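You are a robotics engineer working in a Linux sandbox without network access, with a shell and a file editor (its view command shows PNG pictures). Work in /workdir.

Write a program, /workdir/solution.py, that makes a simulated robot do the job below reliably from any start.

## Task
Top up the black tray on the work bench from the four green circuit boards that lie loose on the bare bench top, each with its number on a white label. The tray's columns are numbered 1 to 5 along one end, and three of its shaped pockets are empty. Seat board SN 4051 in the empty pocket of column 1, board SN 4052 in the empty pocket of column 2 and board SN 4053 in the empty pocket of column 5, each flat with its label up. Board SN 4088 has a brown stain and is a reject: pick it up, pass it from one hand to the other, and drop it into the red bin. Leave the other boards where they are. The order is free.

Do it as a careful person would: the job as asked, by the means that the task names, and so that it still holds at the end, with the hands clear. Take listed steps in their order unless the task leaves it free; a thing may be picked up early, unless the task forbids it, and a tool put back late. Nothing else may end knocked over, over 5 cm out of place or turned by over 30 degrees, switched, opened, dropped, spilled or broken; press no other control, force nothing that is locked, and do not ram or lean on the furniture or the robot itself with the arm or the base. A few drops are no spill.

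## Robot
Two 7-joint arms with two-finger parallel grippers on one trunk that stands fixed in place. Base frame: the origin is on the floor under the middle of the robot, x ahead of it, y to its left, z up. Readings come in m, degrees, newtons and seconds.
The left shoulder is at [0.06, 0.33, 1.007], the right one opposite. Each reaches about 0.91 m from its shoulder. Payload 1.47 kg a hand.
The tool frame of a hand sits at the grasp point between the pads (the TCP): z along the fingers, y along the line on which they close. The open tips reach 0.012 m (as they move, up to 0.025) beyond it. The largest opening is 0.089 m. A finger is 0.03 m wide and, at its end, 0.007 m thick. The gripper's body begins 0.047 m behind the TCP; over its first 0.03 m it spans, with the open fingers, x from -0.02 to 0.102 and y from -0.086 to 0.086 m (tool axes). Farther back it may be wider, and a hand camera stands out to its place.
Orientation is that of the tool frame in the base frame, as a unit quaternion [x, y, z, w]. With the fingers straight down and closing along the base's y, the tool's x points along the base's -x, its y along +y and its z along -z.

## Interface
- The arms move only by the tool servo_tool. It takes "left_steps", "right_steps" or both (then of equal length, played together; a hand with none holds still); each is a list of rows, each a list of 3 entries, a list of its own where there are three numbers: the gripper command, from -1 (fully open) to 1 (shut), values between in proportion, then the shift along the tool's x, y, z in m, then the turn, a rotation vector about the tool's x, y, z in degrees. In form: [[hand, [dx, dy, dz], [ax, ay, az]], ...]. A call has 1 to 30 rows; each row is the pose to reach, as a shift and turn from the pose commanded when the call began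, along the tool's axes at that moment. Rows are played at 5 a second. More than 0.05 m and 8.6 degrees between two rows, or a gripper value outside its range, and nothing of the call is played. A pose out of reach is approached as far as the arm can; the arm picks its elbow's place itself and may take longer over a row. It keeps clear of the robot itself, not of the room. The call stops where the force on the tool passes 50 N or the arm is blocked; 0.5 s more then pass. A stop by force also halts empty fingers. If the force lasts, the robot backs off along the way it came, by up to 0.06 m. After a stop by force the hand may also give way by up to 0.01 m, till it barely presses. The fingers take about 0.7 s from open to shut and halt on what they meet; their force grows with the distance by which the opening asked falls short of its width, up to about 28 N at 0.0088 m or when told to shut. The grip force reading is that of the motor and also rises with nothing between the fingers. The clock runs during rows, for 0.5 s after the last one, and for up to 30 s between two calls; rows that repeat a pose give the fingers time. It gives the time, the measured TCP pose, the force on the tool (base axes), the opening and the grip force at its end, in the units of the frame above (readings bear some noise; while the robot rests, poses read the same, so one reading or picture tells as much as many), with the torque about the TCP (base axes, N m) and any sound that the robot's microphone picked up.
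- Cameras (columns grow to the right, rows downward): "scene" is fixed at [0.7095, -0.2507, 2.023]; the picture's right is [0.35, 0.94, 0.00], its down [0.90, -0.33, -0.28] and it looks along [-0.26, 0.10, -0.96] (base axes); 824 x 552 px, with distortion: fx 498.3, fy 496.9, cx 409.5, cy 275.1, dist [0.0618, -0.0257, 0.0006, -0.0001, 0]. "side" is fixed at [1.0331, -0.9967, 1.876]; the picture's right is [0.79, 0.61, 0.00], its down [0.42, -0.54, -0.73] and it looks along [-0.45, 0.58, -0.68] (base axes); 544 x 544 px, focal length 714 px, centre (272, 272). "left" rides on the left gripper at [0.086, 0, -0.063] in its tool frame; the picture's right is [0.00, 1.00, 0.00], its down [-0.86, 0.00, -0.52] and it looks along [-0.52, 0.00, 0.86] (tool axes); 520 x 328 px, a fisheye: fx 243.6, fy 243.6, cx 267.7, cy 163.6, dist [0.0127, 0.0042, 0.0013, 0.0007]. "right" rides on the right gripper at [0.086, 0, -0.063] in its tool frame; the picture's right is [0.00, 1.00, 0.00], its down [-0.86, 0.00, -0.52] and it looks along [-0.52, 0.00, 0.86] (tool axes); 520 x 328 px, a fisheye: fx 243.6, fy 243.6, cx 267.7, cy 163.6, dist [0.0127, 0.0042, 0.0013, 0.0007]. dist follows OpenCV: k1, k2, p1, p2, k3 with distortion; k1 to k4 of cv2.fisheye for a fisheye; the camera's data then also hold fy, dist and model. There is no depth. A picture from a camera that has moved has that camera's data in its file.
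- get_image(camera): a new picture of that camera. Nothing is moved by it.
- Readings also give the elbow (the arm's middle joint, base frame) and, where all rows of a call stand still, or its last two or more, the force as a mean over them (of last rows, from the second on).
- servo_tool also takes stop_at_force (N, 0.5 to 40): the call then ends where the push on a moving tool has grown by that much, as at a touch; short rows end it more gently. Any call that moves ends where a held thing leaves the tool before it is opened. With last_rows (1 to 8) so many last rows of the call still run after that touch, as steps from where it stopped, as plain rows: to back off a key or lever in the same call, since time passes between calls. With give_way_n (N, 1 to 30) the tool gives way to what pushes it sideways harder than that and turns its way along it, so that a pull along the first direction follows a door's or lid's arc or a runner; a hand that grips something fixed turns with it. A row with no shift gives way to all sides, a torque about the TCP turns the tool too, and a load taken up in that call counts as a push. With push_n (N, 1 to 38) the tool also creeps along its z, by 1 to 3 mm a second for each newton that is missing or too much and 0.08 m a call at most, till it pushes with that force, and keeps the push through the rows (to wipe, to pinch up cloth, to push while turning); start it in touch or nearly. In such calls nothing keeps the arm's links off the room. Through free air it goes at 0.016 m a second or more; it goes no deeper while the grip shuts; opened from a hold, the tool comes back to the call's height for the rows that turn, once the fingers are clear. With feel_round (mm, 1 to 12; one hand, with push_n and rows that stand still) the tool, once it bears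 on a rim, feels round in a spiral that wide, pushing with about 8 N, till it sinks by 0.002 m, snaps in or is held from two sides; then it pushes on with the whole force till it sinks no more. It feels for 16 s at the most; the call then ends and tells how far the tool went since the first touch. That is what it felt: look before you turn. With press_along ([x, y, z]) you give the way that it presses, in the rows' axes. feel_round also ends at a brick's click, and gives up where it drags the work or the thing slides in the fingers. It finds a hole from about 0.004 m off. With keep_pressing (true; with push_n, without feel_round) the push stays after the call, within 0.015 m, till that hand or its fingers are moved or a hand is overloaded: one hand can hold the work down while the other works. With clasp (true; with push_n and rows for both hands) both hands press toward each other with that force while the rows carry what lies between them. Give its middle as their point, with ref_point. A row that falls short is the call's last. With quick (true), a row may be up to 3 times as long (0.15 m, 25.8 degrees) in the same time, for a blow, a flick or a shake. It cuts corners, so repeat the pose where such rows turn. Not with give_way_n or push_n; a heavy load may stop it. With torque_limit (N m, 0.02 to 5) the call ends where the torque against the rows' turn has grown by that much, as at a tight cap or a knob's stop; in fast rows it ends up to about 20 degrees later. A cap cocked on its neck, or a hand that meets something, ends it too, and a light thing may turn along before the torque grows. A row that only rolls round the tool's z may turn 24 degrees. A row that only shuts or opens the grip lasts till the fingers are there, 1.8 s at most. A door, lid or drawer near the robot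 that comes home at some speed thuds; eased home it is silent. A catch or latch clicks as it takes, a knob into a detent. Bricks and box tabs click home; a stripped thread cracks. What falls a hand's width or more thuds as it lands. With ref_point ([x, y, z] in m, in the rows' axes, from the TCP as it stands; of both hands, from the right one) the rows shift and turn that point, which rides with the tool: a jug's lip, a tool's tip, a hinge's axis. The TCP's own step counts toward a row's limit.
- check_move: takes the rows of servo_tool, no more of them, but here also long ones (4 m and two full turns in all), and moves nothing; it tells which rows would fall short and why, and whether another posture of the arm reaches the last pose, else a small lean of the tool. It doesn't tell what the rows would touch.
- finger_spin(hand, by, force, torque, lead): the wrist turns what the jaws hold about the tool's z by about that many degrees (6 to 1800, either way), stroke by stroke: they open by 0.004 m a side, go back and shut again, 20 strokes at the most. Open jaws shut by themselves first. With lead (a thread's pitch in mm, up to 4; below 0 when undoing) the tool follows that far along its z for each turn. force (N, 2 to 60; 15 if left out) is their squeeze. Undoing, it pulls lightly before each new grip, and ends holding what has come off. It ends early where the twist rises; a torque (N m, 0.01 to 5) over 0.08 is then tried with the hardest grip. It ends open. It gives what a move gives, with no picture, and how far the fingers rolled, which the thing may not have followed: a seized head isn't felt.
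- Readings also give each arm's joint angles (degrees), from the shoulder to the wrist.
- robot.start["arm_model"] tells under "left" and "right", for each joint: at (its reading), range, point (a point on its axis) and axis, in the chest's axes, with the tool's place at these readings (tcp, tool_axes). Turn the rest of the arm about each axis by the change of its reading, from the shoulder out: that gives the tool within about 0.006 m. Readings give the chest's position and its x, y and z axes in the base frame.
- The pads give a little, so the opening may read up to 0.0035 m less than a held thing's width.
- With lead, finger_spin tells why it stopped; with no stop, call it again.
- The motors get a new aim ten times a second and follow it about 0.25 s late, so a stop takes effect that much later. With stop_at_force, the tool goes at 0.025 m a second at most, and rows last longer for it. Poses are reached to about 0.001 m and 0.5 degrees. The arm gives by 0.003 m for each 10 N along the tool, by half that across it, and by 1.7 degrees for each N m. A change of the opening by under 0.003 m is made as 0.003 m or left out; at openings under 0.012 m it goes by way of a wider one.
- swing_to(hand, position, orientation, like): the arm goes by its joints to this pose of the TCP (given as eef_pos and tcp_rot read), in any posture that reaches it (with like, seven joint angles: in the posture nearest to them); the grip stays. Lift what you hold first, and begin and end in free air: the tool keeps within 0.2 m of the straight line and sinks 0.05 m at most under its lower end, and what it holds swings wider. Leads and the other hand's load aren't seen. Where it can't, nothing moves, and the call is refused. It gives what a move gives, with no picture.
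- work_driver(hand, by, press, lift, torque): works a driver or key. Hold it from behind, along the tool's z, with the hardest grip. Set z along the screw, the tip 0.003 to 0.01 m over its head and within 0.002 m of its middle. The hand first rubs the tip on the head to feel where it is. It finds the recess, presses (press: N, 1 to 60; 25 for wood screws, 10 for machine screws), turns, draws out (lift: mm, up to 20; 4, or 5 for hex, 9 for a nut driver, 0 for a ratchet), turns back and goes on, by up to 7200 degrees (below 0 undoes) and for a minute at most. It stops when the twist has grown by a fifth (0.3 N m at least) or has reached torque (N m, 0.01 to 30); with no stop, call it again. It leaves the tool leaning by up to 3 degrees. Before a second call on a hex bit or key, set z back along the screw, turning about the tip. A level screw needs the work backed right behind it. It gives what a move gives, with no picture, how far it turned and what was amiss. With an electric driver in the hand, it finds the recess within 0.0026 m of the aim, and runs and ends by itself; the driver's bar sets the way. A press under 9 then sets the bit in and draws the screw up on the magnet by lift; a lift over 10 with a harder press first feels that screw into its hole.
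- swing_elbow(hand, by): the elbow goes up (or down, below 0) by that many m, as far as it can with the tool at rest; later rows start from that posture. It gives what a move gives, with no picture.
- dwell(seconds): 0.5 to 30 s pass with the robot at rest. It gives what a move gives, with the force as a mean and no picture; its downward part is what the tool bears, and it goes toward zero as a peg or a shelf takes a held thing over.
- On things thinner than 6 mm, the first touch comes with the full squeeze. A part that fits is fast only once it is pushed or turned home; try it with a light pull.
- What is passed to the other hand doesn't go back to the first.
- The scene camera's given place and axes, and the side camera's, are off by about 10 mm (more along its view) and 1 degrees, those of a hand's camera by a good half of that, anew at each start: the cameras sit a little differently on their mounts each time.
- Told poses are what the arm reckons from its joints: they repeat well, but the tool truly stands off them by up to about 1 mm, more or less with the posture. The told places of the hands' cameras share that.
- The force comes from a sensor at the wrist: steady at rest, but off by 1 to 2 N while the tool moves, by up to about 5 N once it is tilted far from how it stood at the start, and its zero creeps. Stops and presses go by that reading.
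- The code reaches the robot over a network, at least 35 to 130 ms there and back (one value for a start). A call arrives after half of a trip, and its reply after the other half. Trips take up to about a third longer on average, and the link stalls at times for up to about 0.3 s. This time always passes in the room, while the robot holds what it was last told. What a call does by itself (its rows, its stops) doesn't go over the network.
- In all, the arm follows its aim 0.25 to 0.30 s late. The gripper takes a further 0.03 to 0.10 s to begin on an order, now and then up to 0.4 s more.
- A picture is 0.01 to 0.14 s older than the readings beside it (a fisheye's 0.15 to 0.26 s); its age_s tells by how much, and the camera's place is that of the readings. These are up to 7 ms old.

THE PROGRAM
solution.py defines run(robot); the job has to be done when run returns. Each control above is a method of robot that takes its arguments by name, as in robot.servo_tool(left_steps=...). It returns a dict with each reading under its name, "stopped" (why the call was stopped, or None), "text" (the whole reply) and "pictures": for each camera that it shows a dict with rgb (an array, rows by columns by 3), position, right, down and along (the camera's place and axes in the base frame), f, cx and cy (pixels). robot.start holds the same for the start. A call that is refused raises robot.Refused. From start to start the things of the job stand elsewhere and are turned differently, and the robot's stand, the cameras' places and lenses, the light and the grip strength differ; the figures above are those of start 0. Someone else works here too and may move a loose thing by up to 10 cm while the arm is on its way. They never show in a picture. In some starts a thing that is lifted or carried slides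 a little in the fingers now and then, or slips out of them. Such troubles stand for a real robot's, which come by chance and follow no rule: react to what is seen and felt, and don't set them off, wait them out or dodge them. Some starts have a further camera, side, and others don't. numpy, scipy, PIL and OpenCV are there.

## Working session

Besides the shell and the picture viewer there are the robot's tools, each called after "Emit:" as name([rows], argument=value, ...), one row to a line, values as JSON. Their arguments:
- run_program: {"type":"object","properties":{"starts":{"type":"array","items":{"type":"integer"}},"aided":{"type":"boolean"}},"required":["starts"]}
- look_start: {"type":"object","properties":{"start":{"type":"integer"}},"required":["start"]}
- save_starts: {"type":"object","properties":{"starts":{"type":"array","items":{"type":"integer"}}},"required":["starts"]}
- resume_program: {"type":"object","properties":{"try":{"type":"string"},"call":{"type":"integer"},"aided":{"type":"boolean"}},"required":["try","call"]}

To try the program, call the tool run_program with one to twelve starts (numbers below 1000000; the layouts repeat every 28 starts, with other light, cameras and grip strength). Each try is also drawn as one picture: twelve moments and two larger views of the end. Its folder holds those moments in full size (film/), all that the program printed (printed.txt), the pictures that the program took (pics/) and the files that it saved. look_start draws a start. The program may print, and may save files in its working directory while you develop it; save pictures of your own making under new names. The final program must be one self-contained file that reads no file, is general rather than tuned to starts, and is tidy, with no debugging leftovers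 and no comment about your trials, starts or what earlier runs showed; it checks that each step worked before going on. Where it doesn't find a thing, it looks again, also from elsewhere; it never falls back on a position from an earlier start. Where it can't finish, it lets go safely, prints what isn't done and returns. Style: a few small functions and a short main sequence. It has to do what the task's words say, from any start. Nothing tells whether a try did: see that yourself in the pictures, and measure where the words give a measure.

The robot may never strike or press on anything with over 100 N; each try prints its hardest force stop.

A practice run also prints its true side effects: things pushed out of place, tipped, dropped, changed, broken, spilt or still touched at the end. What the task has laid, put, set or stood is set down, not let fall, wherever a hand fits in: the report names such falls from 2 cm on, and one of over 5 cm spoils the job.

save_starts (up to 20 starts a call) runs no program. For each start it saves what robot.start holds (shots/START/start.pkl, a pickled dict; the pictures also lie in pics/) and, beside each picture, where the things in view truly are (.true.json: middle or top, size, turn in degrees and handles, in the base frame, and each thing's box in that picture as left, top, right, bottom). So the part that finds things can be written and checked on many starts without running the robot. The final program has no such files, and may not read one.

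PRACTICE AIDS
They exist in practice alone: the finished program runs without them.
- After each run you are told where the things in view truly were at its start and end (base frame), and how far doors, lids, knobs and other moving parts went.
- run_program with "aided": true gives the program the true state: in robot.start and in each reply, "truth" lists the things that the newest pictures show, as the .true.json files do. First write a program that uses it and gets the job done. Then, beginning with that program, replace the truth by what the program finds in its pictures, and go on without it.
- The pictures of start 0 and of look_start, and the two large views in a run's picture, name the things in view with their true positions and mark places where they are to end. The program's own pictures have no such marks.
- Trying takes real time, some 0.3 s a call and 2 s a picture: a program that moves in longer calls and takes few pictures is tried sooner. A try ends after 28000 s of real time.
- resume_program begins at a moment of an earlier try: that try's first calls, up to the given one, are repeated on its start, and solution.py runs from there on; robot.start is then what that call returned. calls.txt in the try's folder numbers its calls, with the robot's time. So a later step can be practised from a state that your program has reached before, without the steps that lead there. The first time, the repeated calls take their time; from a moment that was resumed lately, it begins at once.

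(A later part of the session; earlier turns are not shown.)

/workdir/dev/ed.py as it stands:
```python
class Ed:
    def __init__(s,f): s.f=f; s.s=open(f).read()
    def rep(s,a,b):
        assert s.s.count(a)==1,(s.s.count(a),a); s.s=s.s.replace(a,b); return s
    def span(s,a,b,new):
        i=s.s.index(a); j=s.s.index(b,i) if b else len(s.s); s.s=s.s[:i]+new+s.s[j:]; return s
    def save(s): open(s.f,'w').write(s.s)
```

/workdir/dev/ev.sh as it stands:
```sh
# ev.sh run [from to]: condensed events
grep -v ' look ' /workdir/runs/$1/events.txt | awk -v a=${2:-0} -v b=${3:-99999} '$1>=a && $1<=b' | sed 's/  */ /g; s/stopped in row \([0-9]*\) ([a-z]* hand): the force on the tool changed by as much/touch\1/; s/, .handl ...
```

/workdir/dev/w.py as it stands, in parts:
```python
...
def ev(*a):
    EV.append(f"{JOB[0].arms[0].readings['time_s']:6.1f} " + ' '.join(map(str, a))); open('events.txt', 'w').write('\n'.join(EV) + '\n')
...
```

Emit:
run_program(starts=[100,101,102,103,104,105,106,107,108,109,110,111])

```text
start 100: the program ran to its end; ended at 624 s after 338 calls; force stops 0; side effects: none; picture: runs/015_start100/film.png
truly, at the start (base frame, m): circuit board middle [0.527, 0.404, 0.887], turned 94.0 degrees; rework bin middle [0.534, -0.449, 0.91], turned 166.0 degrees; circuit board middle [0.533, 0.244, 0.887], turned 36.0 degrees; station tray pocket B1 top [0.61, 0.009, 0.911], turned -90.0 degrees; circuit board middle [0.471, 0.132, 0.887], turned 94.0 degrees; station tray pocket B2 top [0.61, -0.065, 0.911], turned -90.0 degrees; circuit board middle [0.661, -0.668, 0.887], turned -57.0 degrees; station tray pocket A5 top [0.498, -0.285, 0.911], turned -90.0 degrees; circuit board middle [0.498, -0.211, 0.918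], turned -90.0 degrees; circuit board middle [0.498, -0.138, 0.918], turned -91.0 degrees; circuit board middle [0.498, -0.064, 0.918], turned -91.0 degrees; circuit board middle [0.498, 0.009, 0.918], turned -90.0 degrees; circuit board middle [0.61, -0.211, 0.918], turned -90.0 degrees; circuit board middle [0.61, -0.139, 0.918], turned -90.0 degrees; circuit board middle [0.61, -0.285, 0.918], turned -89.0 degrees; tester power switch middle [0.697, 0.21, 0.966], turned to 0.0 degrees (shut 0.0, open 90.0)
truly, at the end (base frame, m): circuit board middle [0.517, -0.434, 0.891], turned -88.0 degrees; rework bin middle [0.533, -0.449, 0.91], turned 166.0 degrees; circuit board middle [0.61, 0.008, 0.918], turned -90.0 degrees; station tray pocket B1 top [0.61, 0.009, 0.911], turned -90.0 degrees; circuit board middle [0.61, -0.065, 0.918], turned -90.0 degrees; station tray pocket B2 top [0.61, -0.065, 0.911], turned -90.0 degrees; circuit board middle [0.498, -0.286, 0.918], turned -90.0 degrees; station tray pocket A5 top [0.498, -0.285, 0.911], turned -90.0 degrees
truly, parts that move: tester power switch turns from 0 (shut) to 90 (open) degrees: 0 at the start, 0 to 0 on the way, 0 at the end; green start button slides from 0 (shut) to 4 (open) mm: -0 at the start, -0 to -0 on the way, -0 at the end; white near button slides from 0 (shut) to 4 (open) mm: -0 at the start, -0 to -0 on the way, -0 at the end; black far button slides from 0 (shut) to 4 (open) mm: -0 at the start, -0 to -0 on the way, -0 at the end; red stop button slides from 0 (shut) to 7 (open) mm: 0 at the start, 0 to 0 on the way, 0 at the end; drive switch turns from 0 (shut) to 90 (open) degrees: 0 at the start, 0 to 0 on the way, 0 at the end; clamp switch turns from 0 (shut) to 90 (open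) degrees: 0 at the start, 0 to 0 on the way, 0 at the end; test probes slides from 0 (shut) to 3 (open) mm: -0 at the start, -0 to -0 on the way, -0 at the end
Setback: the board slipped out of the right hand
done 4052 181
Setback: the board slipped out of the left hand
Setback: the board slipped out of the left hand
done 4051 382
done 4088 480
SWING
Setback: the board slipped out of the right hand
done 4053 611

start 101: the program ran to its end; ended at 600 s after 314 calls; force stops 0; side effects: none; picture: runs/015_start101/film.png
truly, at the start (base frame, m): circuit board middle [0.487, 0.512, 0.887], turned -115.0 degrees; rework bin middle [0.508, -0.426, 0.91], turned -61.0 degrees; circuit board middle [0.544, 0.361, 0.887], turned -106.0 degrees; station tray pocket B1 top [0.61, 0.072, 0.911], turned -90.0 degrees; circuit board middle [0.597, 0.203, 0.887], turned 151.0 degrees; station tray pocket B2 top [0.61, -0.002, 0.911], turned -90.0 degrees; circuit board middle [0.671, -0.353, 0.887], turned -105.0 degrees; station tray pocket A5 top [0.498, -0.222, 0.911], turned -90.0 degrees; circuit board middle [0.498, -0.148, 0.918], turned -90.0 degrees; circuit board middle [0.498, -0.075, 0.918], turned -91.0 degrees; circuit board middle [0.498, 0.072, 0.918], turned -90.0 degrees; circuit board middle [0.498, -0.001, 0.918], turned -91.0 degrees; tester power switch middle [0.697, 0.21, 0.966], turned to 0.0 degrees (shut 0.0, open 90.0); circuit board middle [0.61, -0.148, 0.918], turned -90.0 degrees; circuit board middle [0.61, -0.076, 0.918], turned -90.0 degrees; circuit board middle [0.61, -0.222, 0.918], turned -89.0 degrees
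truly, at the end (base frame, m): circuit board middle [0.515, -0.45, 0.891], turned 42.0 degrees; rework bin middle [0.508, -0.427, 0.91], turned -61.0 degrees; circuit board middle [0.611, 0.071, 0.918], turned -90.0 degrees; station tray pocket B1 top [0.61, 0.072, 0.911], turned -90.0 degrees; circuit board middle [0.611, -0.002, 0.918], turned -91.0 degrees; station tray pocket B2 top [0.61, -0.002, 0.911], turned -90.0 degrees; circuit board middle [0.498, -0.224, 0.918], turned -90.0 degrees; station tray pocket A5 top [0.498, -0.222, 0.911], turned -90.0 degrees
truly, parts that move: tester power switch turns from 0 (shut) to 90 (open) degrees: 0 at the start, 0 to 0 on the way, 0 at the end; green start button slides from 0 (shut) to 4 (open) mm: -0 at the start, -0 to -0 on the way, -0 at the end; white near button slides from 0 (shut) to 4 (open) mm: -0 at the start, -0 to -0 on the way, -0 at the end; drive switch turns from 0 (shut) to 90 (open) degrees: 0 at the start, 0 to 0 on the way, 0 at the end; black far button slides from 0 (shut) to 4 (open) mm: -0 at the start, -0 to -0 on the way, -0 at the end; clamp switch turns from 0 (shut) to 90 (open) degrees: 0 at the start, 0 to 0 on the way, 0 at the end; red stop button slides from 0 (shut) to 7 (open) mm: 0 at the start, 0 to 0 on the way, 0 at the end; test probes slides from 0 (shut) to 3 (open) mm: -0 at the start, -0 to -0 on the way, -0 at the end
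done 4053 87
done 4052 196
done 4051 260
Setback: the board slipped out of the left hand
Setback: the board slipped out of the left hand
Setback: the board slipped out of the left hand
done 4088 595

start 102: the program ran to its end; ended at 330 s after 174 calls; force stops 0; side effects: none; picture: runs/015_start102/film.png
truly, at the start (base frame, m): circuit board middle [0.505, 0.478, 0.887], turned 80.0 degrees; rework bin middle [0.51, -0.437, 0.91], turned 180.0 degrees; circuit board middle [0.605, 0.177, 0.887], turned -176.0 degrees; station tray pocket B1 top [0.66, 0.01, 0.911], turned -90.0 degrees; circuit board middle [0.499, 0.339, 0.887], turned -159.0 degrees; station tray pocket B2 top [0.66, -0.064, 0.911], turned -90.0 degrees; circuit board middle [0.744, -0.462, 0.887], turned 2.0 degrees; station tray pocket A5 top [0.548, -0.284, 0.911], turned -90.0 degrees; circuit board middle [0.548, -0.21, 0.918], turned -90.0 degrees; circuit board middle [0.548, -0.137, 0.918], turned -91.0 degrees; circuit board middle [0.548, -0.063, 0.918], turned -91.0 degrees; circuit board middle [0.548, 0.01, 0.918], turned -90.0 degrees; circuit board middle [0.66, -0.21, 0.918], turned -90.0 degrees; circuit board middle [0.66, -0.138, 0.918], turned -90.0 degrees; circuit board middle [0.66, -0.284, 0.918], turned -89.0 degrees
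truly, at the end (base frame, m): circuit board middle [0.483, -0.432, 0.891], turned -92.0 degrees; rework bin middle [0.51, -0.437, 0.91], turned 180.0 degrees; circuit board middle [0.661, 0.009, 0.918], turned -90.0 degrees; station tray pocket B1 top [0.66, 0.01, 0.911], turned -90.0 degrees; circuit board middle [0.661, -0.064, 0.918], turned -90.0 degrees; station tray pocket B2 top [0.66, -0.064, 0.911], turned -90.0 degrees; circuit board middle [0.547, -0.284, 0.918], turned -89.0 degrees; station tray pocket A5 top [0.548, -0.284, 0.911], turned -90.0 degrees
truly, parts that move: green start button slides from 0 (shut) to 4 (open) mm: -0 at the start, -0 to -0 on the way, -0 at the end; white near button slides from 0 (shut) to 4 (open) mm: -0 at the start, -0 to -0 on the way, -0 at the end; black far button slides from 0 (shut) to 4 (open) mm: -0 at the start, -0 to -0 on the way, -0 at the end; red stop button slides from 0 (shut) to 7 (open) mm: 0 at the start, 0 to 0 on the way, 0 at the end; drive switch turns from 0 (shut) to 90 (open) degrees: 0 at the start, 0 to 0 on the way, 0 at the end; clamp switch turns from 0 (shut) to 90 (open) degrees: 0 at the start, 0 to 0 on the way, 0 at the end; tester power switch turns from 0 (shut) to 90 (open) degrees: 0 at the start, 0 to 0 on the way, 0 at the end; test probes slides from 0 (shut) to 3 (open) mm: -0 at the start, -0 to -0 on the way, -0 at the end
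done 4051 105
done 4053 165
done 4052 228
done 4088 325

start 103: the program ran to its end; ended at 991 s after 516 calls; force stops 0; side effects: none; picture: runs/015_start103/film.png
truly, at the start (base frame, m): circuit board middle [0.513, 0.263, 0.887], turned 82.0 degrees; rework bin middle [0.46, -0.52, 0.91], turned 180.0 degrees; circuit board middle [0.592, 0.093, 0.887], turned -173.0 degrees; station tray pocket B1 top [0.61, -0.073, 0.911], turned -90.0 degrees; circuit board middle [0.476, 0.093, 0.887], turned -164.0 degrees; station tray pocket B2 top [0.61, -0.147, 0.911], turned -90.0 degrees; circuit board middle [0.776, -0.597, 0.887], turned 87.0 degrees; station tray pocket A5 top [0.498, -0.367, 0.911], turned -90.0 degrees; circuit board middle [0.498, -0.22, 0.918], turned -91.0 degrees; circuit board middle [0.498, -0.293, 0.918], turned -90.0 degrees; circuit board middle [0.497, -0.146, 0.918], turned -91.0 degrees; circuit board middle [0.498, -0.073, 0.918], turned -90.0 degrees; circuit board middle [0.61, -0.221, 0.918], turned -90.0 degrees; circuit board middle [0.61, -0.293, 0.918], turned -90.0 degrees; circuit board middle [0.61, -0.367, 0.918], turned -89.0 degrees; station tray middle [0.66, -0.22, 0.917], turned -90.0 degrees
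truly, at the end (base frame, m): circuit board middle [0.485, -0.524, 0.891], turned 96.0 degrees; rework bin middle [0.46, -0.52, 0.91], turned -180.0 degrees; circuit board middle [0.61, -0.071, 0.918], turned -90.0 degrees; station tray pocket B1 top [0.61, -0.073, 0.911], turned -90.0 degrees; circuit board middle [0.61, -0.147, 0.918], turned -90.0 degrees; station tray pocket B2 top [0.61, -0.147, 0.911], turned -90.0 degrees; circuit board middle [0.497, -0.368, 0.918], turned -91.0 degrees; station tray pocket A5 top [0.498, -0.367, 0.911], turned -90.0 degrees
truly, parts that move: green start button slides from 0 (shut) to 4 (open) mm: -0 at the start, -0 to -0 on the way, -0 at the end; tester power switch turns from 0 (shut) to 90 (open) degrees: 0 at the start, 0 to 0 on the way, 0 at the end; white near button slides from 0 (shut) to 4 (open) mm: -0 at the start, -0 to -0 on the way, -0 at the end; black far button slides from 0 (shut) to 4 (open) mm: -0 at the start, -0 to -0 on the way, -0 at the end; red stop button slides from 0 (shut) to 7 (open) mm: 0 at the start, 0 to 0 on the way, 0 at the end; drive switch turns from 0 (shut) to 90 (open) degrees: 0 at the start, 0 to 0 on the way, 0 at the end; test probes slides from 0 (shut) to 3 (open) mm: -0 at the start, -0 to -0 on the way, -0 at the end; clamp switch turns from 0 (shut) to 90 (open) degrees: 0 at the start, 0 to 0 on the way, 0 at the end
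done 4051 116
Setback: the board slipped out of the right hand
Setback: the board is not where it was expected
Setback: the board slipped out of the right hand
done 4052 465
Setback: the board is not where it was expected
Setback: the board slipped out of the right hand
Setback: the board slipped out of the right hand
Setback: the board slipped out of the right hand
Setback: board SN 4053 does not lie flat in its pocket
done 4053 885
done 4088 987

start 104: the program ran to its end; ended at 1117 s after 514 calls; force stops 0; side effects: none; picture: runs/015_start104/film.png
truly, at the start (base frame, m): circuit board middle [0.147, 0.544, 0.887], turned -47.0 degrees; rework bin middle [0.607, 0.044, 0.91], turned -135.0 degrees; circuit board middle [0.23, 0.644, 0.887], turned 26.0 degrees; station tray pocket B1 top [0.392, 0.461, 0.911], turned -45.0 degrees; circuit board middle [0.165, 0.421, 0.887], turned -24.0 degrees; station tray pocket B2 top [0.444, 0.409, 0.911], turned -45.0 degrees; circuit board middle [0.899, 0.279, 0.887], turned 25.0 degrees; station tray pocket A5 top [0.522, 0.174, 0.911], turned -45.0 degrees; black far button middle [0.724, -0.096, 0.904], slid to -0.0 (shut 0.0, open 0.004); red stop button middle [0.813, -0.17, 0.918], slid to 0.0 (shut 0.0, open 0.007); circuit board middle [0.365, 0.329, 0.918], turned -45.0 degrees; white near button middle [0.689, -0.061, 0.904], slid to -0.0 (shut 0.0, open 0.004); circuit board middle [0.313, 0.381, 0.918], turned -45.0 degrees; circuit board middle [0.418, 0.278, 0.918], turned -45.0 degrees; circuit board middle [0.47, 0.227, 0.918], turned -45.0 degrees; circuit board middle [0.497, 0.357, 0.918], turned -44.0 degrees
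truly, at the end (base frame, m): circuit board middle [0.584, 0.03, 0.891], turned -31.0 degrees; rework bin middle [0.606, 0.044, 0.91], turned -135.0 degrees; circuit board middle [0.392, 0.47, 0.918], turned -46.0 degrees; station tray pocket B1 top [0.391, 0.47, 0.911], turned -46.0 degrees; circuit board middle [0.442, 0.417, 0.918], turned -46.0 degrees; station tray pocket B2 top [0.442, 0.418, 0.911], turned -46.0 degrees; circuit board middle [1.0, 0.271, 0.887], turned 31.0 degrees; station tray pocket A5 top [0.517, 0.182, 0.911], turned -46.0 degrees
truly, parts that move: black far button slides from 0 (shut) to 4 (open) mm: -0 at the start, -0 to -0 on the way, -0 at the end; red stop button slides from 0 (shut) to 7 (open) mm: 0 at the start, 0 to 0 on the way, 0 at the end; white near button slides from 0 (shut) to 4 (open) mm: -0 at the start, -0 to -0 on the way, -0 at the end; tester power switch turns from 0 (shut) to 90 (open) degrees: 0 at the start, 0 to 0 on the way, 0 at the end; green start button slides from 0 (shut) to 4 (open) mm: -0 at the start, -0 to -0 on the way, -0 at the end; clamp switch turns from 0 (shut) to 90 (open) degrees: 0 at the start, 0 to 0 on the way, 0 at the end; drive switch turns from 0 (shut) to 90 (open) degrees: 0 at the start, 0 to 0 on the way, 0 at the end; test probes slides from 0 (shut) to 3 (open) mm: -0 at the start, -0 to -0 on the way, -0 at the end
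Setback: the board is not where it was expected
Setback: the board slipped out of the left hand
done 4052 170
Setback: the board slipped out of the left hand
done 4088 337
Setback: the board is not where it was expected
done 4051 506
Setback: the board cannot be taken where it lies
Setback: something is in the left hand's way
Setback: the board cannot be taken where it lies
Setback: something is in the left hand's way
Setback: something is in the left hand's way
Setback: something is in the left hand's way
Setback: something is in the left hand's way
Setback: the board cannot be taken where it lies
Setback: the board cannot be taken where it lies
TIME {'4053'}

start 105: the program ran to its end; ended at 323 s after 178 calls; force stops 0; side effects: none; picture: runs/015_start105/film.png
truly, at the start (base frame, m): circuit board middle [0.557, 0.587, 0.887], turned -8.0 degrees; rework bin middle [0.523, -0.382, 0.91], turned -139.0 degrees; circuit board middle [0.596, 0.358, 0.887], turned 176.0 degrees; station tray pocket B1 top [0.61, 0.124, 0.911], turned -90.0 degrees; circuit board middle [0.434, 0.264, 0.887], turned 164.0 degrees; station tray pocket B2 top [0.61, 0.05, 0.911], turned -90.0 degrees; circuit board middle [0.774, -0.312, 0.887], turned 129.0 degrees; station tray pocket A5 top [0.498, -0.17, 0.911], turned -90.0 degrees; circuit board middle [0.498, -0.096, 0.918], turned -90.0 degrees; circuit board middle [0.498, 0.124, 0.918], turned -90.0 degrees; circuit board middle [0.498, -0.023, 0.918], turned -91.0 degrees; circuit board middle [0.498, 0.051, 0.918], turned -91.0 degrees; circuit board middle [0.61, -0.096, 0.918], turned -90.0 degrees; circuit board middle [0.61, -0.17, 0.918], turned -89.0 degrees; circuit board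 middle [0.61, -0.024, 0.918], turned -90.0 degrees; tester power switch middle [0.697, 0.26, 0.966], turned to 0.0 degrees (shut 0.0, open 90.0)
truly, at the end (base frame, m): circuit board middle [0.5, -0.391, 0.891], turned -40.0 degrees; rework bin middle [0.523, -0.383, 0.91], turned -139.0 degrees; circuit board middle [0.61, 0.123, 0.918], turned -90.0 degrees; station tray pocket B1 top [0.61, 0.124, 0.911], turned -90.0 degrees; circuit board middle [0.611, 0.049, 0.918], turned -90.0 degrees; station tray pocket B2 top [0.61, 0.05, 0.911], turned -90.0 degrees; circuit board middle [0.499, -0.171, 0.918], turned -90.0 degrees; station tray pocket A5 top [0.498, -0.17, 0.911], turned -90.0 degrees
truly, parts that move: tester power switch turns from 0 (shut) to 90 (open) degrees: 0 at the start, 0 to 0 on the way, 0 at the end; green start button slides from 0 (shut) to 4 (open) mm: -0 at the start, -0 to -0 on the way, -0 at the end; white near button slides from 0 (shut) to 4 (open) mm: -0 at the start, -0 to -0 on the way, -0 at the end; black far button slides from 0 (shut) to 4 (open) mm: -0 at the start, -0 to -0 on the way, -0 at the end; drive switch turns from 0 (shut) to 90 (open) degrees: 0 at the start, 0 to 0 on the way, 0 at the end; clamp switch turns from 0 (shut) to 90 (open) degrees: 0 at the start, 0 to 0 on the way, 0 at the end; red stop button slides from 0 (shut) to 7 (open) mm: 0 at the start, 0 to 0 on the way, 0 at the end; red air valve turns from 0 (shut) to 90 (open) degrees: 0 at the start, 0 to 0 on the way, 0 at the end
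done 4052 98
done 4053 161
done 4051 222
done 4088 318

start 106: the program ran to its end; ended at 323 s after 174 calls; force stops 0; side effects: none; picture: runs/015_start106/film.png
truly, at the start (base frame, m): circuit board middle [0.432, 0.337, 0.887], turned 38.0 degrees; rework bin middle [0.479, -0.447, 0.91], turned -1.0 degrees; circuit board middle [0.557, 0.194, 0.887], turned 13.0 degrees; station tray pocket B1 top [0.61, -0.009, 0.911], turned -90.0 degrees; circuit board middle [0.434, 0.142, 0.887], turned -82.0 degrees; station tray pocket B2 top [0.61, -0.083, 0.911], turned -90.0 degrees; circuit board middle [0.78, -0.565, 0.887], turned -40.0 degrees; station tray pocket A5 top [0.498, -0.303, 0.911], turned -90.0 degrees; circuit board middle [0.498, -0.229, 0.918], turned -90.0 degrees; circuit board middle [0.498, -0.156, 0.918], turned -91.0 degrees; circuit board middle [0.498, -0.009, 0.918], turned -90.0 degrees; circuit board middle [0.498, -0.082, 0.918], turned -91.0 degrees; circuit board middle [0.61, -0.229, 0.918], turned -90.0 degrees; circuit board middle [0.61, -0.303, 0.918], turned -89.0 degrees; circuit board middle [0.61, -0.157, 0.918], turned -90.0 degrees; tester power switch middle [0.697, 0.21, 0.966], turned to 0.0 degrees (shut 0.0, open 90.0)
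truly, at the end (base frame, m): circuit board middle [0.454, -0.449, 0.891], turned -79.0 degrees; rework bin middle [0.478, -0.447, 0.91], turned -1.0 degrees; circuit board middle [0.61, -0.01, 0.918], turned -90.0 degrees; station tray pocket B1 top [0.61, -0.009, 0.911], turned -90.0 degrees; circuit board middle [0.611, -0.083, 0.918], turned -90.0 degrees; station tray pocket B2 top [0.61, -0.083, 0.911], turned -90.0 degrees; circuit board middle [0.498, -0.303, 0.918], turned -89.0 degrees; station tray pocket A5 top [0.498, -0.303, 0.911], turned -90.0 degrees
truly, parts that move: tester power switch turns from 0 (shut) to 90 (open) degrees: 0 at the start, 0 to 0 on the way, 0 at the end; green start button slides from 0 (shut) to 4 (open) mm: -0 at the start, -0 to -0 on the way, -0 at the end; white near button slides from 0 (shut) to 4 (open) mm: -0 at the start, -0 to -0 on the way, -0 at the end; black far button slides from 0 (shut) to 4 (open) mm: -0 at the start, -0 to -0 on the way, -0 at the end; red stop button slides from 0 (shut) to 7 (open) mm: 0 at the start, 0 to 0 on the way, 0 at the end; drive switch turns from 0 (shut) to 90 (open) degrees: 0 at the start, 0 to 0 on the way, 0 at the end; clamp switch turns from 0 (shut) to 90 (open) degrees: 0 at the start, 0 to 0 on the way, 0 at the end; test probes slides from 0 (shut) to 3 (open) mm: -0 at the start, -0 to -0 on the way, -0 at the end
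done 4052 105
done 4051 164
done 4053 220
done 4088 318

start 107: the program ran to its end; ended at 711 s after 372 calls; force stops 0; side effects: none; picture: runs/015_start107/film.png
truly, at the start (base frame, m): circuit board middle [0.47, 0.4, 0.887], turned 122.0 degrees; rework bin middle [0.515, -0.405, 0.91], turned 177.0 degrees; circuit board middle [0.644, 0.266, 0.887], turned -169.0 degrees; station tray pocket B1 top [0.66, 0.071, 0.911], turned -90.0 degrees; circuit board middle [0.54, 0.22, 0.887], turned -110.0 degrees; station tray pocket B2 top [0.66, -0.002, 0.911], turned -90.0 degrees; circuit board middle [0.796, -0.408, 0.887], turned 24.0 degrees; station tray pocket A5 top [0.548, -0.223, 0.911], turned -90.0 degrees; circuit board middle [0.548, 0.072, 0.918], turned -90.0 degrees; circuit board middle [0.548, -0.002, 0.918], turned -91.0 degrees; circuit board middle [0.548, -0.076, 0.918], turned -91.0 degrees; circuit board middle [0.548, -0.149, 0.918], turned -90.0 degrees; circuit board middle [0.66, -0.077, 0.918], turned -90.0 degrees; tester power switch middle [0.747, 0.21, 0.966], turned to 0.0 degrees (shut 0.0, open 90.0); circuit board middle [0.66, -0.149, 0.918], turned -90.0 degrees
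truly, at the end (base frame, m): circuit board middle [0.493, -0.394, 0.891], turned -86.0 degrees; rework bin middle [0.515, -0.405, 0.91], turned 177.0 degrees; circuit board middle [0.66, 0.071, 0.918], turned -89.0 degrees; station tray pocket B1 top [0.66, 0.071, 0.911], turned -90.0 degrees; circuit board middle [0.661, -0.003, 0.918], turned -91.0 degrees; station tray pocket B2 top [0.66, -0.003, 0.911], turned -90.0 degrees; circuit board middle [0.549, -0.223, 0.918], turned -91.0 degrees; station tray pocket A5 top [0.548, -0.223, 0.911], turned -90.0 degrees
truly, parts that move: tester power switch turns from 0 (shut) to 90 (open) degrees: 0 at the start, 0 to 0 on the way, 0 at the end; green start button slides from 0 (shut) to 4 (open) mm: -0 at the start, -0 to -0 on the way, -0 at the end; white near button slides from 0 (shut) to 4 (open) mm: -0 at the start, -0 to -0 on the way, -0 at the end; black far button slides from 0 (shut) to 4 (open) mm: -0 at the start, -0 to -0 on the way, -0 at the end; drive switch turns from 0 (shut) to 90 (open) degrees: 0 at the start, 0 to 0 on the way, 0 at the end; clamp switch turns from 0 (shut) to 90 (open) degrees: 0 at the start, 0 to 0 on the way, 0 at the end; red stop button slides from 0 (shut) to 7 (open) mm: 0 at the start, 0 to 0 on the way, 0 at the end; test probes slides from 0 (shut) to 3 (open) mm: -0 at the start, -0 to -0 on the way, -0 at the end
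Setback: the board slipped out of the left hand
Setback: the board slipped out of the left hand
Setback: the board is not where it was expected
done 4052 355
Setback: the board slipped out of the right hand
Setback: board SN 4053 does not lie flat in its pocket
done 4053 536
done 4051 607
done 4088 706

start 108: the program ran to its end; ended at 413 s after 225 calls; force stops 0; side effects: none; picture: runs/015_start108/film.png
truly, at the start (base frame, m): circuit board middle [0.446, 0.47, 0.887], turned 122.0 degrees; rework bin middle [0.445, -0.403, 0.91], turned 24.0 degrees; circuit board middle [0.574, 0.373, 0.887], turned 124.0 degrees; station tray pocket B1 top [0.61, 0.097, 0.914], turned -90.0 degrees; circuit board middle [0.514, 0.214, 0.887], turned 99.0 degrees; station tray pocket B2 top [0.61, 0.023, 0.913], turned -90.0 degrees; circuit board middle [0.739, -0.427, 0.887], turned 110.0 degrees; station tray pocket A5 top [0.498, -0.197, 0.911], turned -90.0 degrees; circuit board middle [0.498, 0.096, 0.92], turned -90.0 degrees; circuit board middle [0.498, -0.123, 0.919], turned -90.0 degrees; circuit board middle [0.498, 0.023, 0.92], turned -91.0 degrees; circuit board middle [0.498, -0.05, 0.919], turned -91.0 degrees; circuit board middle [0.611, -0.197, 0.918], turned -89.0 degrees; circuit board middle [0.61, -0.123, 0.919], turned -90.0 degrees; circuit board middle [0.61, -0.051, 0.919], turned -90.0 degrees; tester power switch middle [0.697, 0.21, 0.966], turned to 0.0 degrees (shut 0.0, open 90.0)
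truly, at the end (base frame, m): circuit board middle [0.419, -0.407, 0.891], turned -56.0 degrees; rework bin middle [0.445, -0.403, 0.91], turned 24.0 degrees; circuit board middle [0.608, 0.098, 0.92], turned -90.0 degrees; station tray pocket B1 top [0.61, 0.097, 0.914], turned -90.0 degrees; circuit board middle [0.61, 0.023, 0.92], turned -90.0 degrees; station tray pocket B2 top [0.61, 0.023, 0.913], turned -90.0 degrees; circuit board middle [0.497, -0.198, 0.918], turned -91.0 degrees; station tray pocket A5 top [0.498, -0.197, 0.911], turned -90.0 degrees
truly, parts that move: tester power switch turns from 0 (shut) to 90 (open) degrees: 0 at the start, 0 to 0 on the way, 0 at the end; green start button slides from 0 (shut) to 4 (open) mm: -0 at the start, -0 to -0 on the way, -0 at the end; white near button slides from 0 (shut) to 4 (open) mm: -0 at the start, -0 to -0 on the way, -0 at the end; black far button slides from 0 (shut) to 4 (open) mm: -0 at the start, -0 to -0 on the way, -0 at the end; drive switch turns from 0 (shut) to 90 (open) degrees: 0 at the start, 0 to 0 on the way, 0 at the end; clamp switch turns from 0 (shut) to 90 (open) degrees: 0 at the start, 0 to 0 on the way, 0 at the end; red stop button slides from 0 (shut) to 7 (open) mm: 0 at the start, 0 to 0 on the way, 0 at the end; tester lid turns from 0 (shut) to 100 (open) degrees: 100 at the start, 100 to 100 on the way, 100 at the end
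Setback: the board is not where it was expected
done 4052 154
Setback: board SN 4053 does not lie flat in its pocket
done 4053 254
done 4051 317
done 4088 408

start 109: the program ran to its end; ended at 504 s after 280 calls; force stops 0; side effects: none; picture: runs/015_start109/film.png
truly, at the start (base frame, m): circuit board middle [0.632, 0.438, 0.887], turned 11.0 degrees; rework bin middle [0.508, -0.486, 0.91], turned -171.0 degrees; circuit board middle [0.519, 0.171, 0.887], turned -128.0 degrees; station tray pocket B1 top [0.61, 0.041, 0.914], turned -90.0 degrees; circuit board middle [0.417, 0.172, 0.887], turned 1.0 degrees; station tray pocket B2 top [0.61, -0.033, 0.913], turned -90.0 degrees; circuit board middle [0.671, -0.523, 0.887], turned -83.0 degrees; station tray pocket A5 top [0.498, -0.253, 0.911], turned -90.0 degrees; circuit board middle [0.498, 0.041, 0.92], turned -90.0 degrees; circuit board middle [0.498, -0.179, 0.919], turned -90.0 degrees; circuit board middle [0.498, -0.106, 0.919], turned -91.0 degrees; circuit board middle [0.498, -0.033, 0.92], turned -91.0 degrees; circuit board middle [0.61, -0.179, 0.919], turned -90.0 degrees; circuit board middle [0.61, -0.107, 0.919], turned -90.0 degrees; circuit board middle [0.61, -0.253, 0.918], turned -89.0 degrees; tester power switch middle [0.697, 0.16, 0.966], turned to 0.0 degrees (shut 0.0, open 90.0)
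truly, at the end (base frame, m): circuit board middle [0.482, -0.485, 0.891], turned -67.0 degrees; rework bin middle [0.507, -0.486, 0.91], turned -171.0 degrees; circuit board middle [0.609, 0.042, 0.92], turned -90.0 degrees; station tray pocket B1 top [0.61, 0.041, 0.914], turned -90.0 degrees; circuit board middle [0.609, -0.033, 0.92], turned -90.0 degrees; station tray pocket B2 top [0.61, -0.033, 0.913], turned -90.0 degrees; circuit board middle [0.497, -0.255, 0.918], turned -91.0 degrees; station tray pocket A5 top [0.498, -0.253, 0.911], turned -90.0 degrees
truly, parts that move: tester power switch turns from 0 (shut) to 90 (open) degrees: 0 at the start, 0 to 0 on the way, 0 at the end; green start button slides from 0 (shut) to 4 (open) mm: -0 at the start, -0 to -0 on the way, -0 at the end; white near button slides from 0 (shut) to 4 (open) mm: -0 at the start, -0 to -0 on the way, -0 at the end; drive switch turns from 0 (shut) to 90 (open) degrees: 0 at the start, 0 to 0 on the way, 0 at the end; black far button slides from 0 (shut) to 4 (open) mm: -0 at the start, -0 to -0 on the way, -0 at the end; clamp switch turns from 0 (shut) to 90 (open) degrees: 0 at the start, 0 to 0 on the way, 0 at the end; red stop button slides from 0 (shut) to 7 (open) mm: 0 at the start, 0 to 0 on the way, 0 at the end; yellow read button slides from 0 (shut) to 4 (open) mm: -0 at the start, -0 to -0 on the way, -0 at the end
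done 4051 90
Setback: the board slipped out of the right hand
Setback: the board slipped out of the right hand
Setback: the board is not where it was expected
done 4052 342
done 4053 406
done 4088 500

start 110: the program ran to its end; ended at 296 s after 164 calls; force stops 0; side effects: none; picture: runs/015_start110/film.png
truly, at the start (base frame, m): circuit board middle [0.491, 0.499, 0.887], turned 31.0 degrees; rework bin middle [0.46, -0.399, 0.91], turned 180.0 degrees; circuit board middle [0.563, 0.287, 0.887], turned -167.0 degrees; station tray pocket B1 top [0.61, 0.048, 0.911], turned -90.0 degrees; circuit board middle [0.446, 0.276, 0.887], turned -41.0 degrees; station tray pocket B2 top [0.61, -0.026, 0.911], turned -90.0 degrees; circuit board middle [0.774, -0.467, 0.887], turned 101.0 degrees; station tray pocket A5 top [0.498, -0.246, 0.911], turned -90.0 degrees; circuit board middle [0.498, -0.172, 0.918], turned -90.0 degrees; circuit board middle [0.498, -0.099, 0.918], turned -91.0 degrees; circuit board middle [0.498, -0.025, 0.918], turned -91.0 degrees; circuit board middle [0.61, -0.172, 0.918], turned -90.0 degrees; circuit board middle [0.498, 0.048, 0.918], turned -90.0 degrees; circuit board middle [0.61, -0.246, 0.918], turned -89.0 degrees; circuit board middle [0.61, -0.1, 0.918], turned -90.0 degrees; station tray middle [0.66, -0.099, 0.917], turned -90.0 degrees
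truly, at the end (base frame, m): circuit board middle [0.443, -0.399, 0.891], turned -84.0 degrees; rework bin middle [0.459, -0.399, 0.91], turned -180.0 degrees; circuit board middle [0.609, 0.05, 0.918], turned -90.0 degrees; station tray pocket B1 top [0.61, 0.048, 0.911], turned -90.0 degrees; circuit board middle [0.61, -0.026, 0.918], turned -90.0 degrees; station tray pocket B2 top [0.61, -0.026, 0.911], turned -90.0 degrees; circuit board middle [0.498, -0.247, 0.918], turned -90.0 degrees; station tray pocket A5 top [0.498, -0.246, 0.911], turned -90.0 degrees
truly, parts that move: green start button slides from 0 (shut) to 4 (open) mm: -0 at the start, -0 to -0 on the way, -0 at the end; white near button slides from 0 (shut) to 4 (open) mm: -0 at the start, -0 to -0 on the way, -0 at the end; black far button slides from 0 (shut) to 4 (open) mm: -0 at the start, -0 to -0 on the way, -0 at the end; drive switch turns from 0 (shut) to 90 (open) degrees: 0 at the start, 0 to 0 on the way, 0 at the end; clamp switch turns from 0 (shut) to 90 (open) degrees: 0 at the start, 0 to 0 on the way, 0 at the end; red stop button slides from 0 (shut) to 7 (open) mm: 0 at the start, 0 to 0 on the way, 0 at the end; red air valve turns from 0 (shut) to 90 (open) degrees: 0 at the start, 0 to 0 on the way, 0 at the end; tester power switch turns from 0 (shut) to 90 (open) degrees: 0 at the start, 0 to 0 on the way, 0 at the end
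done 4053 86
done 4052 143
done 4051 196
done 4088 291

start 111: the program ran to its end; ended at 328 s after 183 calls; force stops 0; side effects: none; picture: runs/015_start111/film.png
truly, at the start (base frame, m): circuit board middle [0.471, 0.398, 0.887], turned 115.0 degrees; rework bin middle [0.495, -0.458, 0.91], turned -177.0 degrees; circuit board middle [0.623, 0.242, 0.887], turned 161.0 degrees; station tray pocket B1 top [0.66, -0.017, 0.911], turned -90.0 degrees; circuit board middle [0.488, 0.27, 0.887], turned 15.0 degrees; station tray pocket B2 top [0.66, -0.091, 0.911], turned -90.0 degrees; circuit board middle [0.83, -0.504, 0.887], turned -104.0 degrees; station tray pocket A5 top [0.548, -0.311, 0.911], turned -90.0 degrees; circuit board middle [0.548, -0.164, 0.918], turned -91.0 degrees; circuit board middle [0.548, -0.017, 0.918], turned -90.0 degrees; circuit board middle [0.548, -0.237, 0.918], turned -90.0 degrees; circuit board middle [0.548, -0.09, 0.918], turned -91.0 degrees; circuit board middle [0.66, -0.165, 0.918], turned -90.0 degrees; circuit board middle [0.66, -0.237, 0.918], turned -90.0 degrees; circuit board middle [0.66, -0.311, 0.918], turned -89.0 degrees; tester power switch middle [0.747, 0.21, 0.966], turned to 0.0 degrees (shut 0.0, open 90.0)
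truly, at the end (base frame, m): circuit board middle [0.471, -0.457, 0.891], turned -71.0 degrees; rework bin middle [0.494, -0.458, 0.91], turned -177.0 degrees; circuit board middle [0.661, -0.018, 0.918], turned -91.0 degrees; station tray pocket B1 top [0.66, -0.017, 0.911], turned -90.0 degrees; circuit board middle [0.662, -0.092, 0.918], turned -90.0 degrees; station tray pocket B2 top [0.66, -0.091, 0.911], turned -90.0 degrees; circuit board middle [0.548, -0.311, 0.918], turned -90.0 degrees; station tray pocket A5 top [0.548, -0.311, 0.911], turned -90.0 degrees
truly, parts that move: tester power switch turns from 0 (shut) to 90 (open) degrees: 0 at the start, 0 to 0 on the way, 0 at the end; green start button slides from 0 (shut) to 4 (open) mm: -0 at the start, -0 to -0 on the way, -0 at the end; white near button slides from 0 (shut) to 4 (open) mm: -0 at the start, -0 to -0 on the way, -0 at the end; black far button slides from 0 (shut) to 4 (open) mm: -0 at the start, -0 to -0 on the way, -0 at the end; drive switch turns from 0 (shut) to 90 (open) degrees: 0 at the start, 0 to 0 on the way, 0 at the end; clamp switch turns from 0 (shut) to 90 (open) degrees: 0 at the start, 0 to 0 on the way, 0 at the end; red stop button slides from 0 (shut) to 7 (open) mm: 0 at the start, 0 to 0 on the way, 0 at the end; tester lid turns from 0 (shut) to 100 (open) degrees: 100 at the start, 100 to 100 on the way, 100 at the end
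done 4053 82
done 4051 183
done 4052 233
done 4088 324
```

```bash
cd /workdir/runs; cat > ../dev/tr.sh <<'E'
# tr.sh runprefix: context of non-slip troubles
for d in /workdir/runs/$1*; do r=$(basename $d); sh /workdir/dev/ev.sh $r | grep -v 'hold change\|survey\| read ' | grep -B${2:-3} 'TROUBLE [^t]\|TROUBLE the [^b]\|TROUBLE the board [^s]' | sed "s/^/${r#*start}/" | cut -c1-150; done
E
sh ../dev/ev.sh 015_start104 500 760 | cut -c1-160; for s in 103 107 108 109; do sh ../dev/tr.sh 015_start$s; done;  sh ../dev/tr.sh 015_start104 | head -9
```

```text
 501.4 hold change [ 0.5 1.5 -0.6 -0.1 -0.6 -0.6] share 0.74
 501.4 align [ 0.4 0.3 24.2 0. -0.8 -0.9]
 506.5 DONE 4051
 519.1 loose [997. 272. 910.] [998.6 270.8 880.9 -1. -0.8 -59.6]
 528.2 read [0.07 0. 0. 1.05]
 528.2 IDENT 4053 [999. 270.9 880.4 -0.6 -1. -59.6]
 528.2 SLIDE [999. 270.9 880.4 -0.6 -1. -59.6] [967.2 239.1 880.2 0. 0. -59.6]
 528.2 slid False
 528.2 TROUBLE the board cannot be taken where it lies ['handle', 'step', 'attempt', '<module>']
 558.7 survey tray [ 535.5 397.2 910.7 0. -0.4 -134.4] bin [607.5 46.2 879.7 0. 0. 44. ] boards [[997, 272, -56], [573, 11, 63]]
 577.5 loose [573. 12. 910.] [ 584.7 29. 885.2 -0.6 -0.5 -120.7]
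 598.8 loose [997. 273. 910.] [998.8 270.6 881.1 -0.7 -0.9 -59.5]
 608.3 STOP left ['reach', 'look_at', 'identify'] stopped in row 15 (left hand): the arm was blocked (forearm on somethi [-0.1 1. 1. ] [0.9176 0.2495 0.9694] []
 608.3 TROUBLE something is in the left hand's way ['reach', 'look_at', 'identify']
 635.1 survey tray [ 535.3 397.9 911. -0. -0.4 -134.7] bin [604.3 43.9 880. 0. 0. 44. ] boards [[998, 269, -56], [571, 12, 63]]
 644.7 loose [572. 12. 910.] [ 583.5 30.3 886.3 0.9 -3.7 -120.1]
 654.0 STOP left ['reach', 'look_at', 'step'] stopped in row 9 (left hand): the arm was blocked (upper arm on someth [0.2 0.9 1.1] [0.9038 0.3098 0.9867] []
 654.0 loose [999. 269. 910.] [998.6 270.7 880.9 -1.2 -1. -59.5]
 663.8 read [0.08 0.07 0. 1.08]
 663.8 IDENT 4053 [999. 270.8 880.6 -0.8 -0.7 -59.6]
 663.8 SLIDE [999. 270.8 880.6 -0.8 -0.7 -59.6] [967.2 239. 880. 0. 0. -59.5]
 663.8 slid False
 663.8 TROUBLE the board cannot be taken where it lies ['handle', 'step', 'attempt', '<module>']
 692.7 survey tray [ 534.9 398.5 910.8 0.1 -0.3 -134.5] bin [606.9 44.5 879.8 0. 0. 44. ] boards [[998, 271, -56], [572, 12, 63]]
 712.0 loose [572. 13. 910.] [ 585.5 28.2 885.1 -0.9 -1.1 -120.8]
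 734.3 loose [998. 271. 910.] [998.9 270.7 880.8 -0.4 -1.2 -59.5]
 743.0 STOP left ['reach', 'look_at', 'identify'] stopped in row 15 (left hand): the arm was blocked (forearm on somethi [0. 1.1 1.3] [0.917 0.2514 0.9655] []
 743.0 TROUBLE something is in the left hand's way ['reach', 'look_at', 'identify']
103 222.9 loose [564. 69. 911.] [564. 85. 891.5 65.3 167.5 -0.1]
103 222.9 PICK left [564. 85. 891.5 65.3 167.5 -0.1] -180/-55 5.6 goal [ 205.6 -303.3 8. -70.5 -41. -102.1]
103 238.6 opening left 0.0581 [0.2 0.2 0.4]
103 239.8 TROUBLE the board is not where it was expected ['fit_board', 'check_hold', 'pick']
103--
103 465.3 DONE 4052
103 484.9 loose [471. 78. 911.] None
103 501.7 loose [ 768. -598. 911.] [ 775.9 -596.9 881. 3.2 -2.5 -2.8]
103 512.4 TROUBLE the board is not where it was expected ['fit_board', 'identify']
103--
103 839.0 STOP right ['seat'] stopped in row 6 (right hand): the force on the tool changed by as muc [ 0.1 -0.6 -1. ] [ 0.5332 -0.3621 0.9618] []
103 839.0 align [-1.5 -1.9 17.2 1.4 0.1 -0.9]
103 840.6 align [-0.7 -1.6 24.7 0.3 0.3 0.6]
103 845.6 TROUBLE board SN 4053 does not lie flat in its pocket ['seat', 'attempt']
107 212.6 TROUBLE the board slipped out of the left hand ['pick', 'attempt']
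107 212.6 STOP left ['pick'] stopped in row 3 (left hand): the held thing left the tool; the comman [-0.5 0. -0.4] [0.5517 0.1846 0.9438] []
107 255.3 loose [518. 199. 910.] [516.3 197.4 879.8 2.2 -1.4 138.3]
107 265.6 TROUBLE the board is not where it was expected ['fit_board', 'identify']
107--
107 487.5 STOP right ['seat'] stopped in row 5 (right hand): the force on the tool changed by as muc [0.4 0.4 0.9] [ 0.5806 -0.2181 0.9623] []
107 487.5 align [ 1. 0.4 16.6 0. 0.7 0.9]
107 488.9 align [-1.1 -2.1 24.7 0.4 -0.3 -0.1]
107 494.0 TROUBLE board SN 4053 does not lie flat in its pocket ['seat', 'attempt']
108 53.9 loose [514. 219. 913.] [515.4 213.3 881.4 -0.5 0.2 9. ]
108 63.5 TROUBLE the board is not where it was expected ['fit_board', 'identify']
108--
108 195.0 opening right 0.0168 [0.1 0.3 0. ]
108 204.9 align [-0.8 -2.8 43. 0.7 0.9 -0.2]
108 206.9 align [-0.6 0.3 25.8 0.2 0.2 0.3]
108 211.9 TROUBLE board SN 4053 does not lie flat in its pocket ['seat', 'attempt']
109 214.8 TROUBLE the board slipped out of the right hand ['travel', 'convey', 'seat']
109 214.8 STOP right ['travel', 'convey', 'seat'] stopped in row 1 (right hand): the held thing left the tool; the comma [ 0.1 -0.2 -0.7] [0.406 0.208
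109 256.0 loose [416. 179. 912.] [418.7 175.4 883.2 1.1 -3.4 -92.5]
109 265.5 TROUBLE the board is not where it was expected ['fit_board', 'identify']
104 69.5 IDENT 4052 [ 163.1 421.2 880.1 -0.2 -1.5 -113.6]
104 69.5 PICK left [ 163.1 421.2 880.1 -0.2 -1.5 -113.6] 180/-10 3.4 goal [ 56. -73.5 8. 0. 0. 0. ]
104 88.7 opening left 0.0349 [ 0.5 -0.1 0.2]
104 89.9 TROUBLE the board is not where it was expected ['fit_board', 'check_hold', 'pick']
104--
104 337.4 DONE 4088
104 343.3 loose [212. 466. 910.] None
104 352.5 loose [899. 279. 910.] [898.3 278.6 882.7 -2.6 1.7 -65.1]
104 361.9 TROUBLE the board is not where it was expected ['fit_board', 'identify']
```

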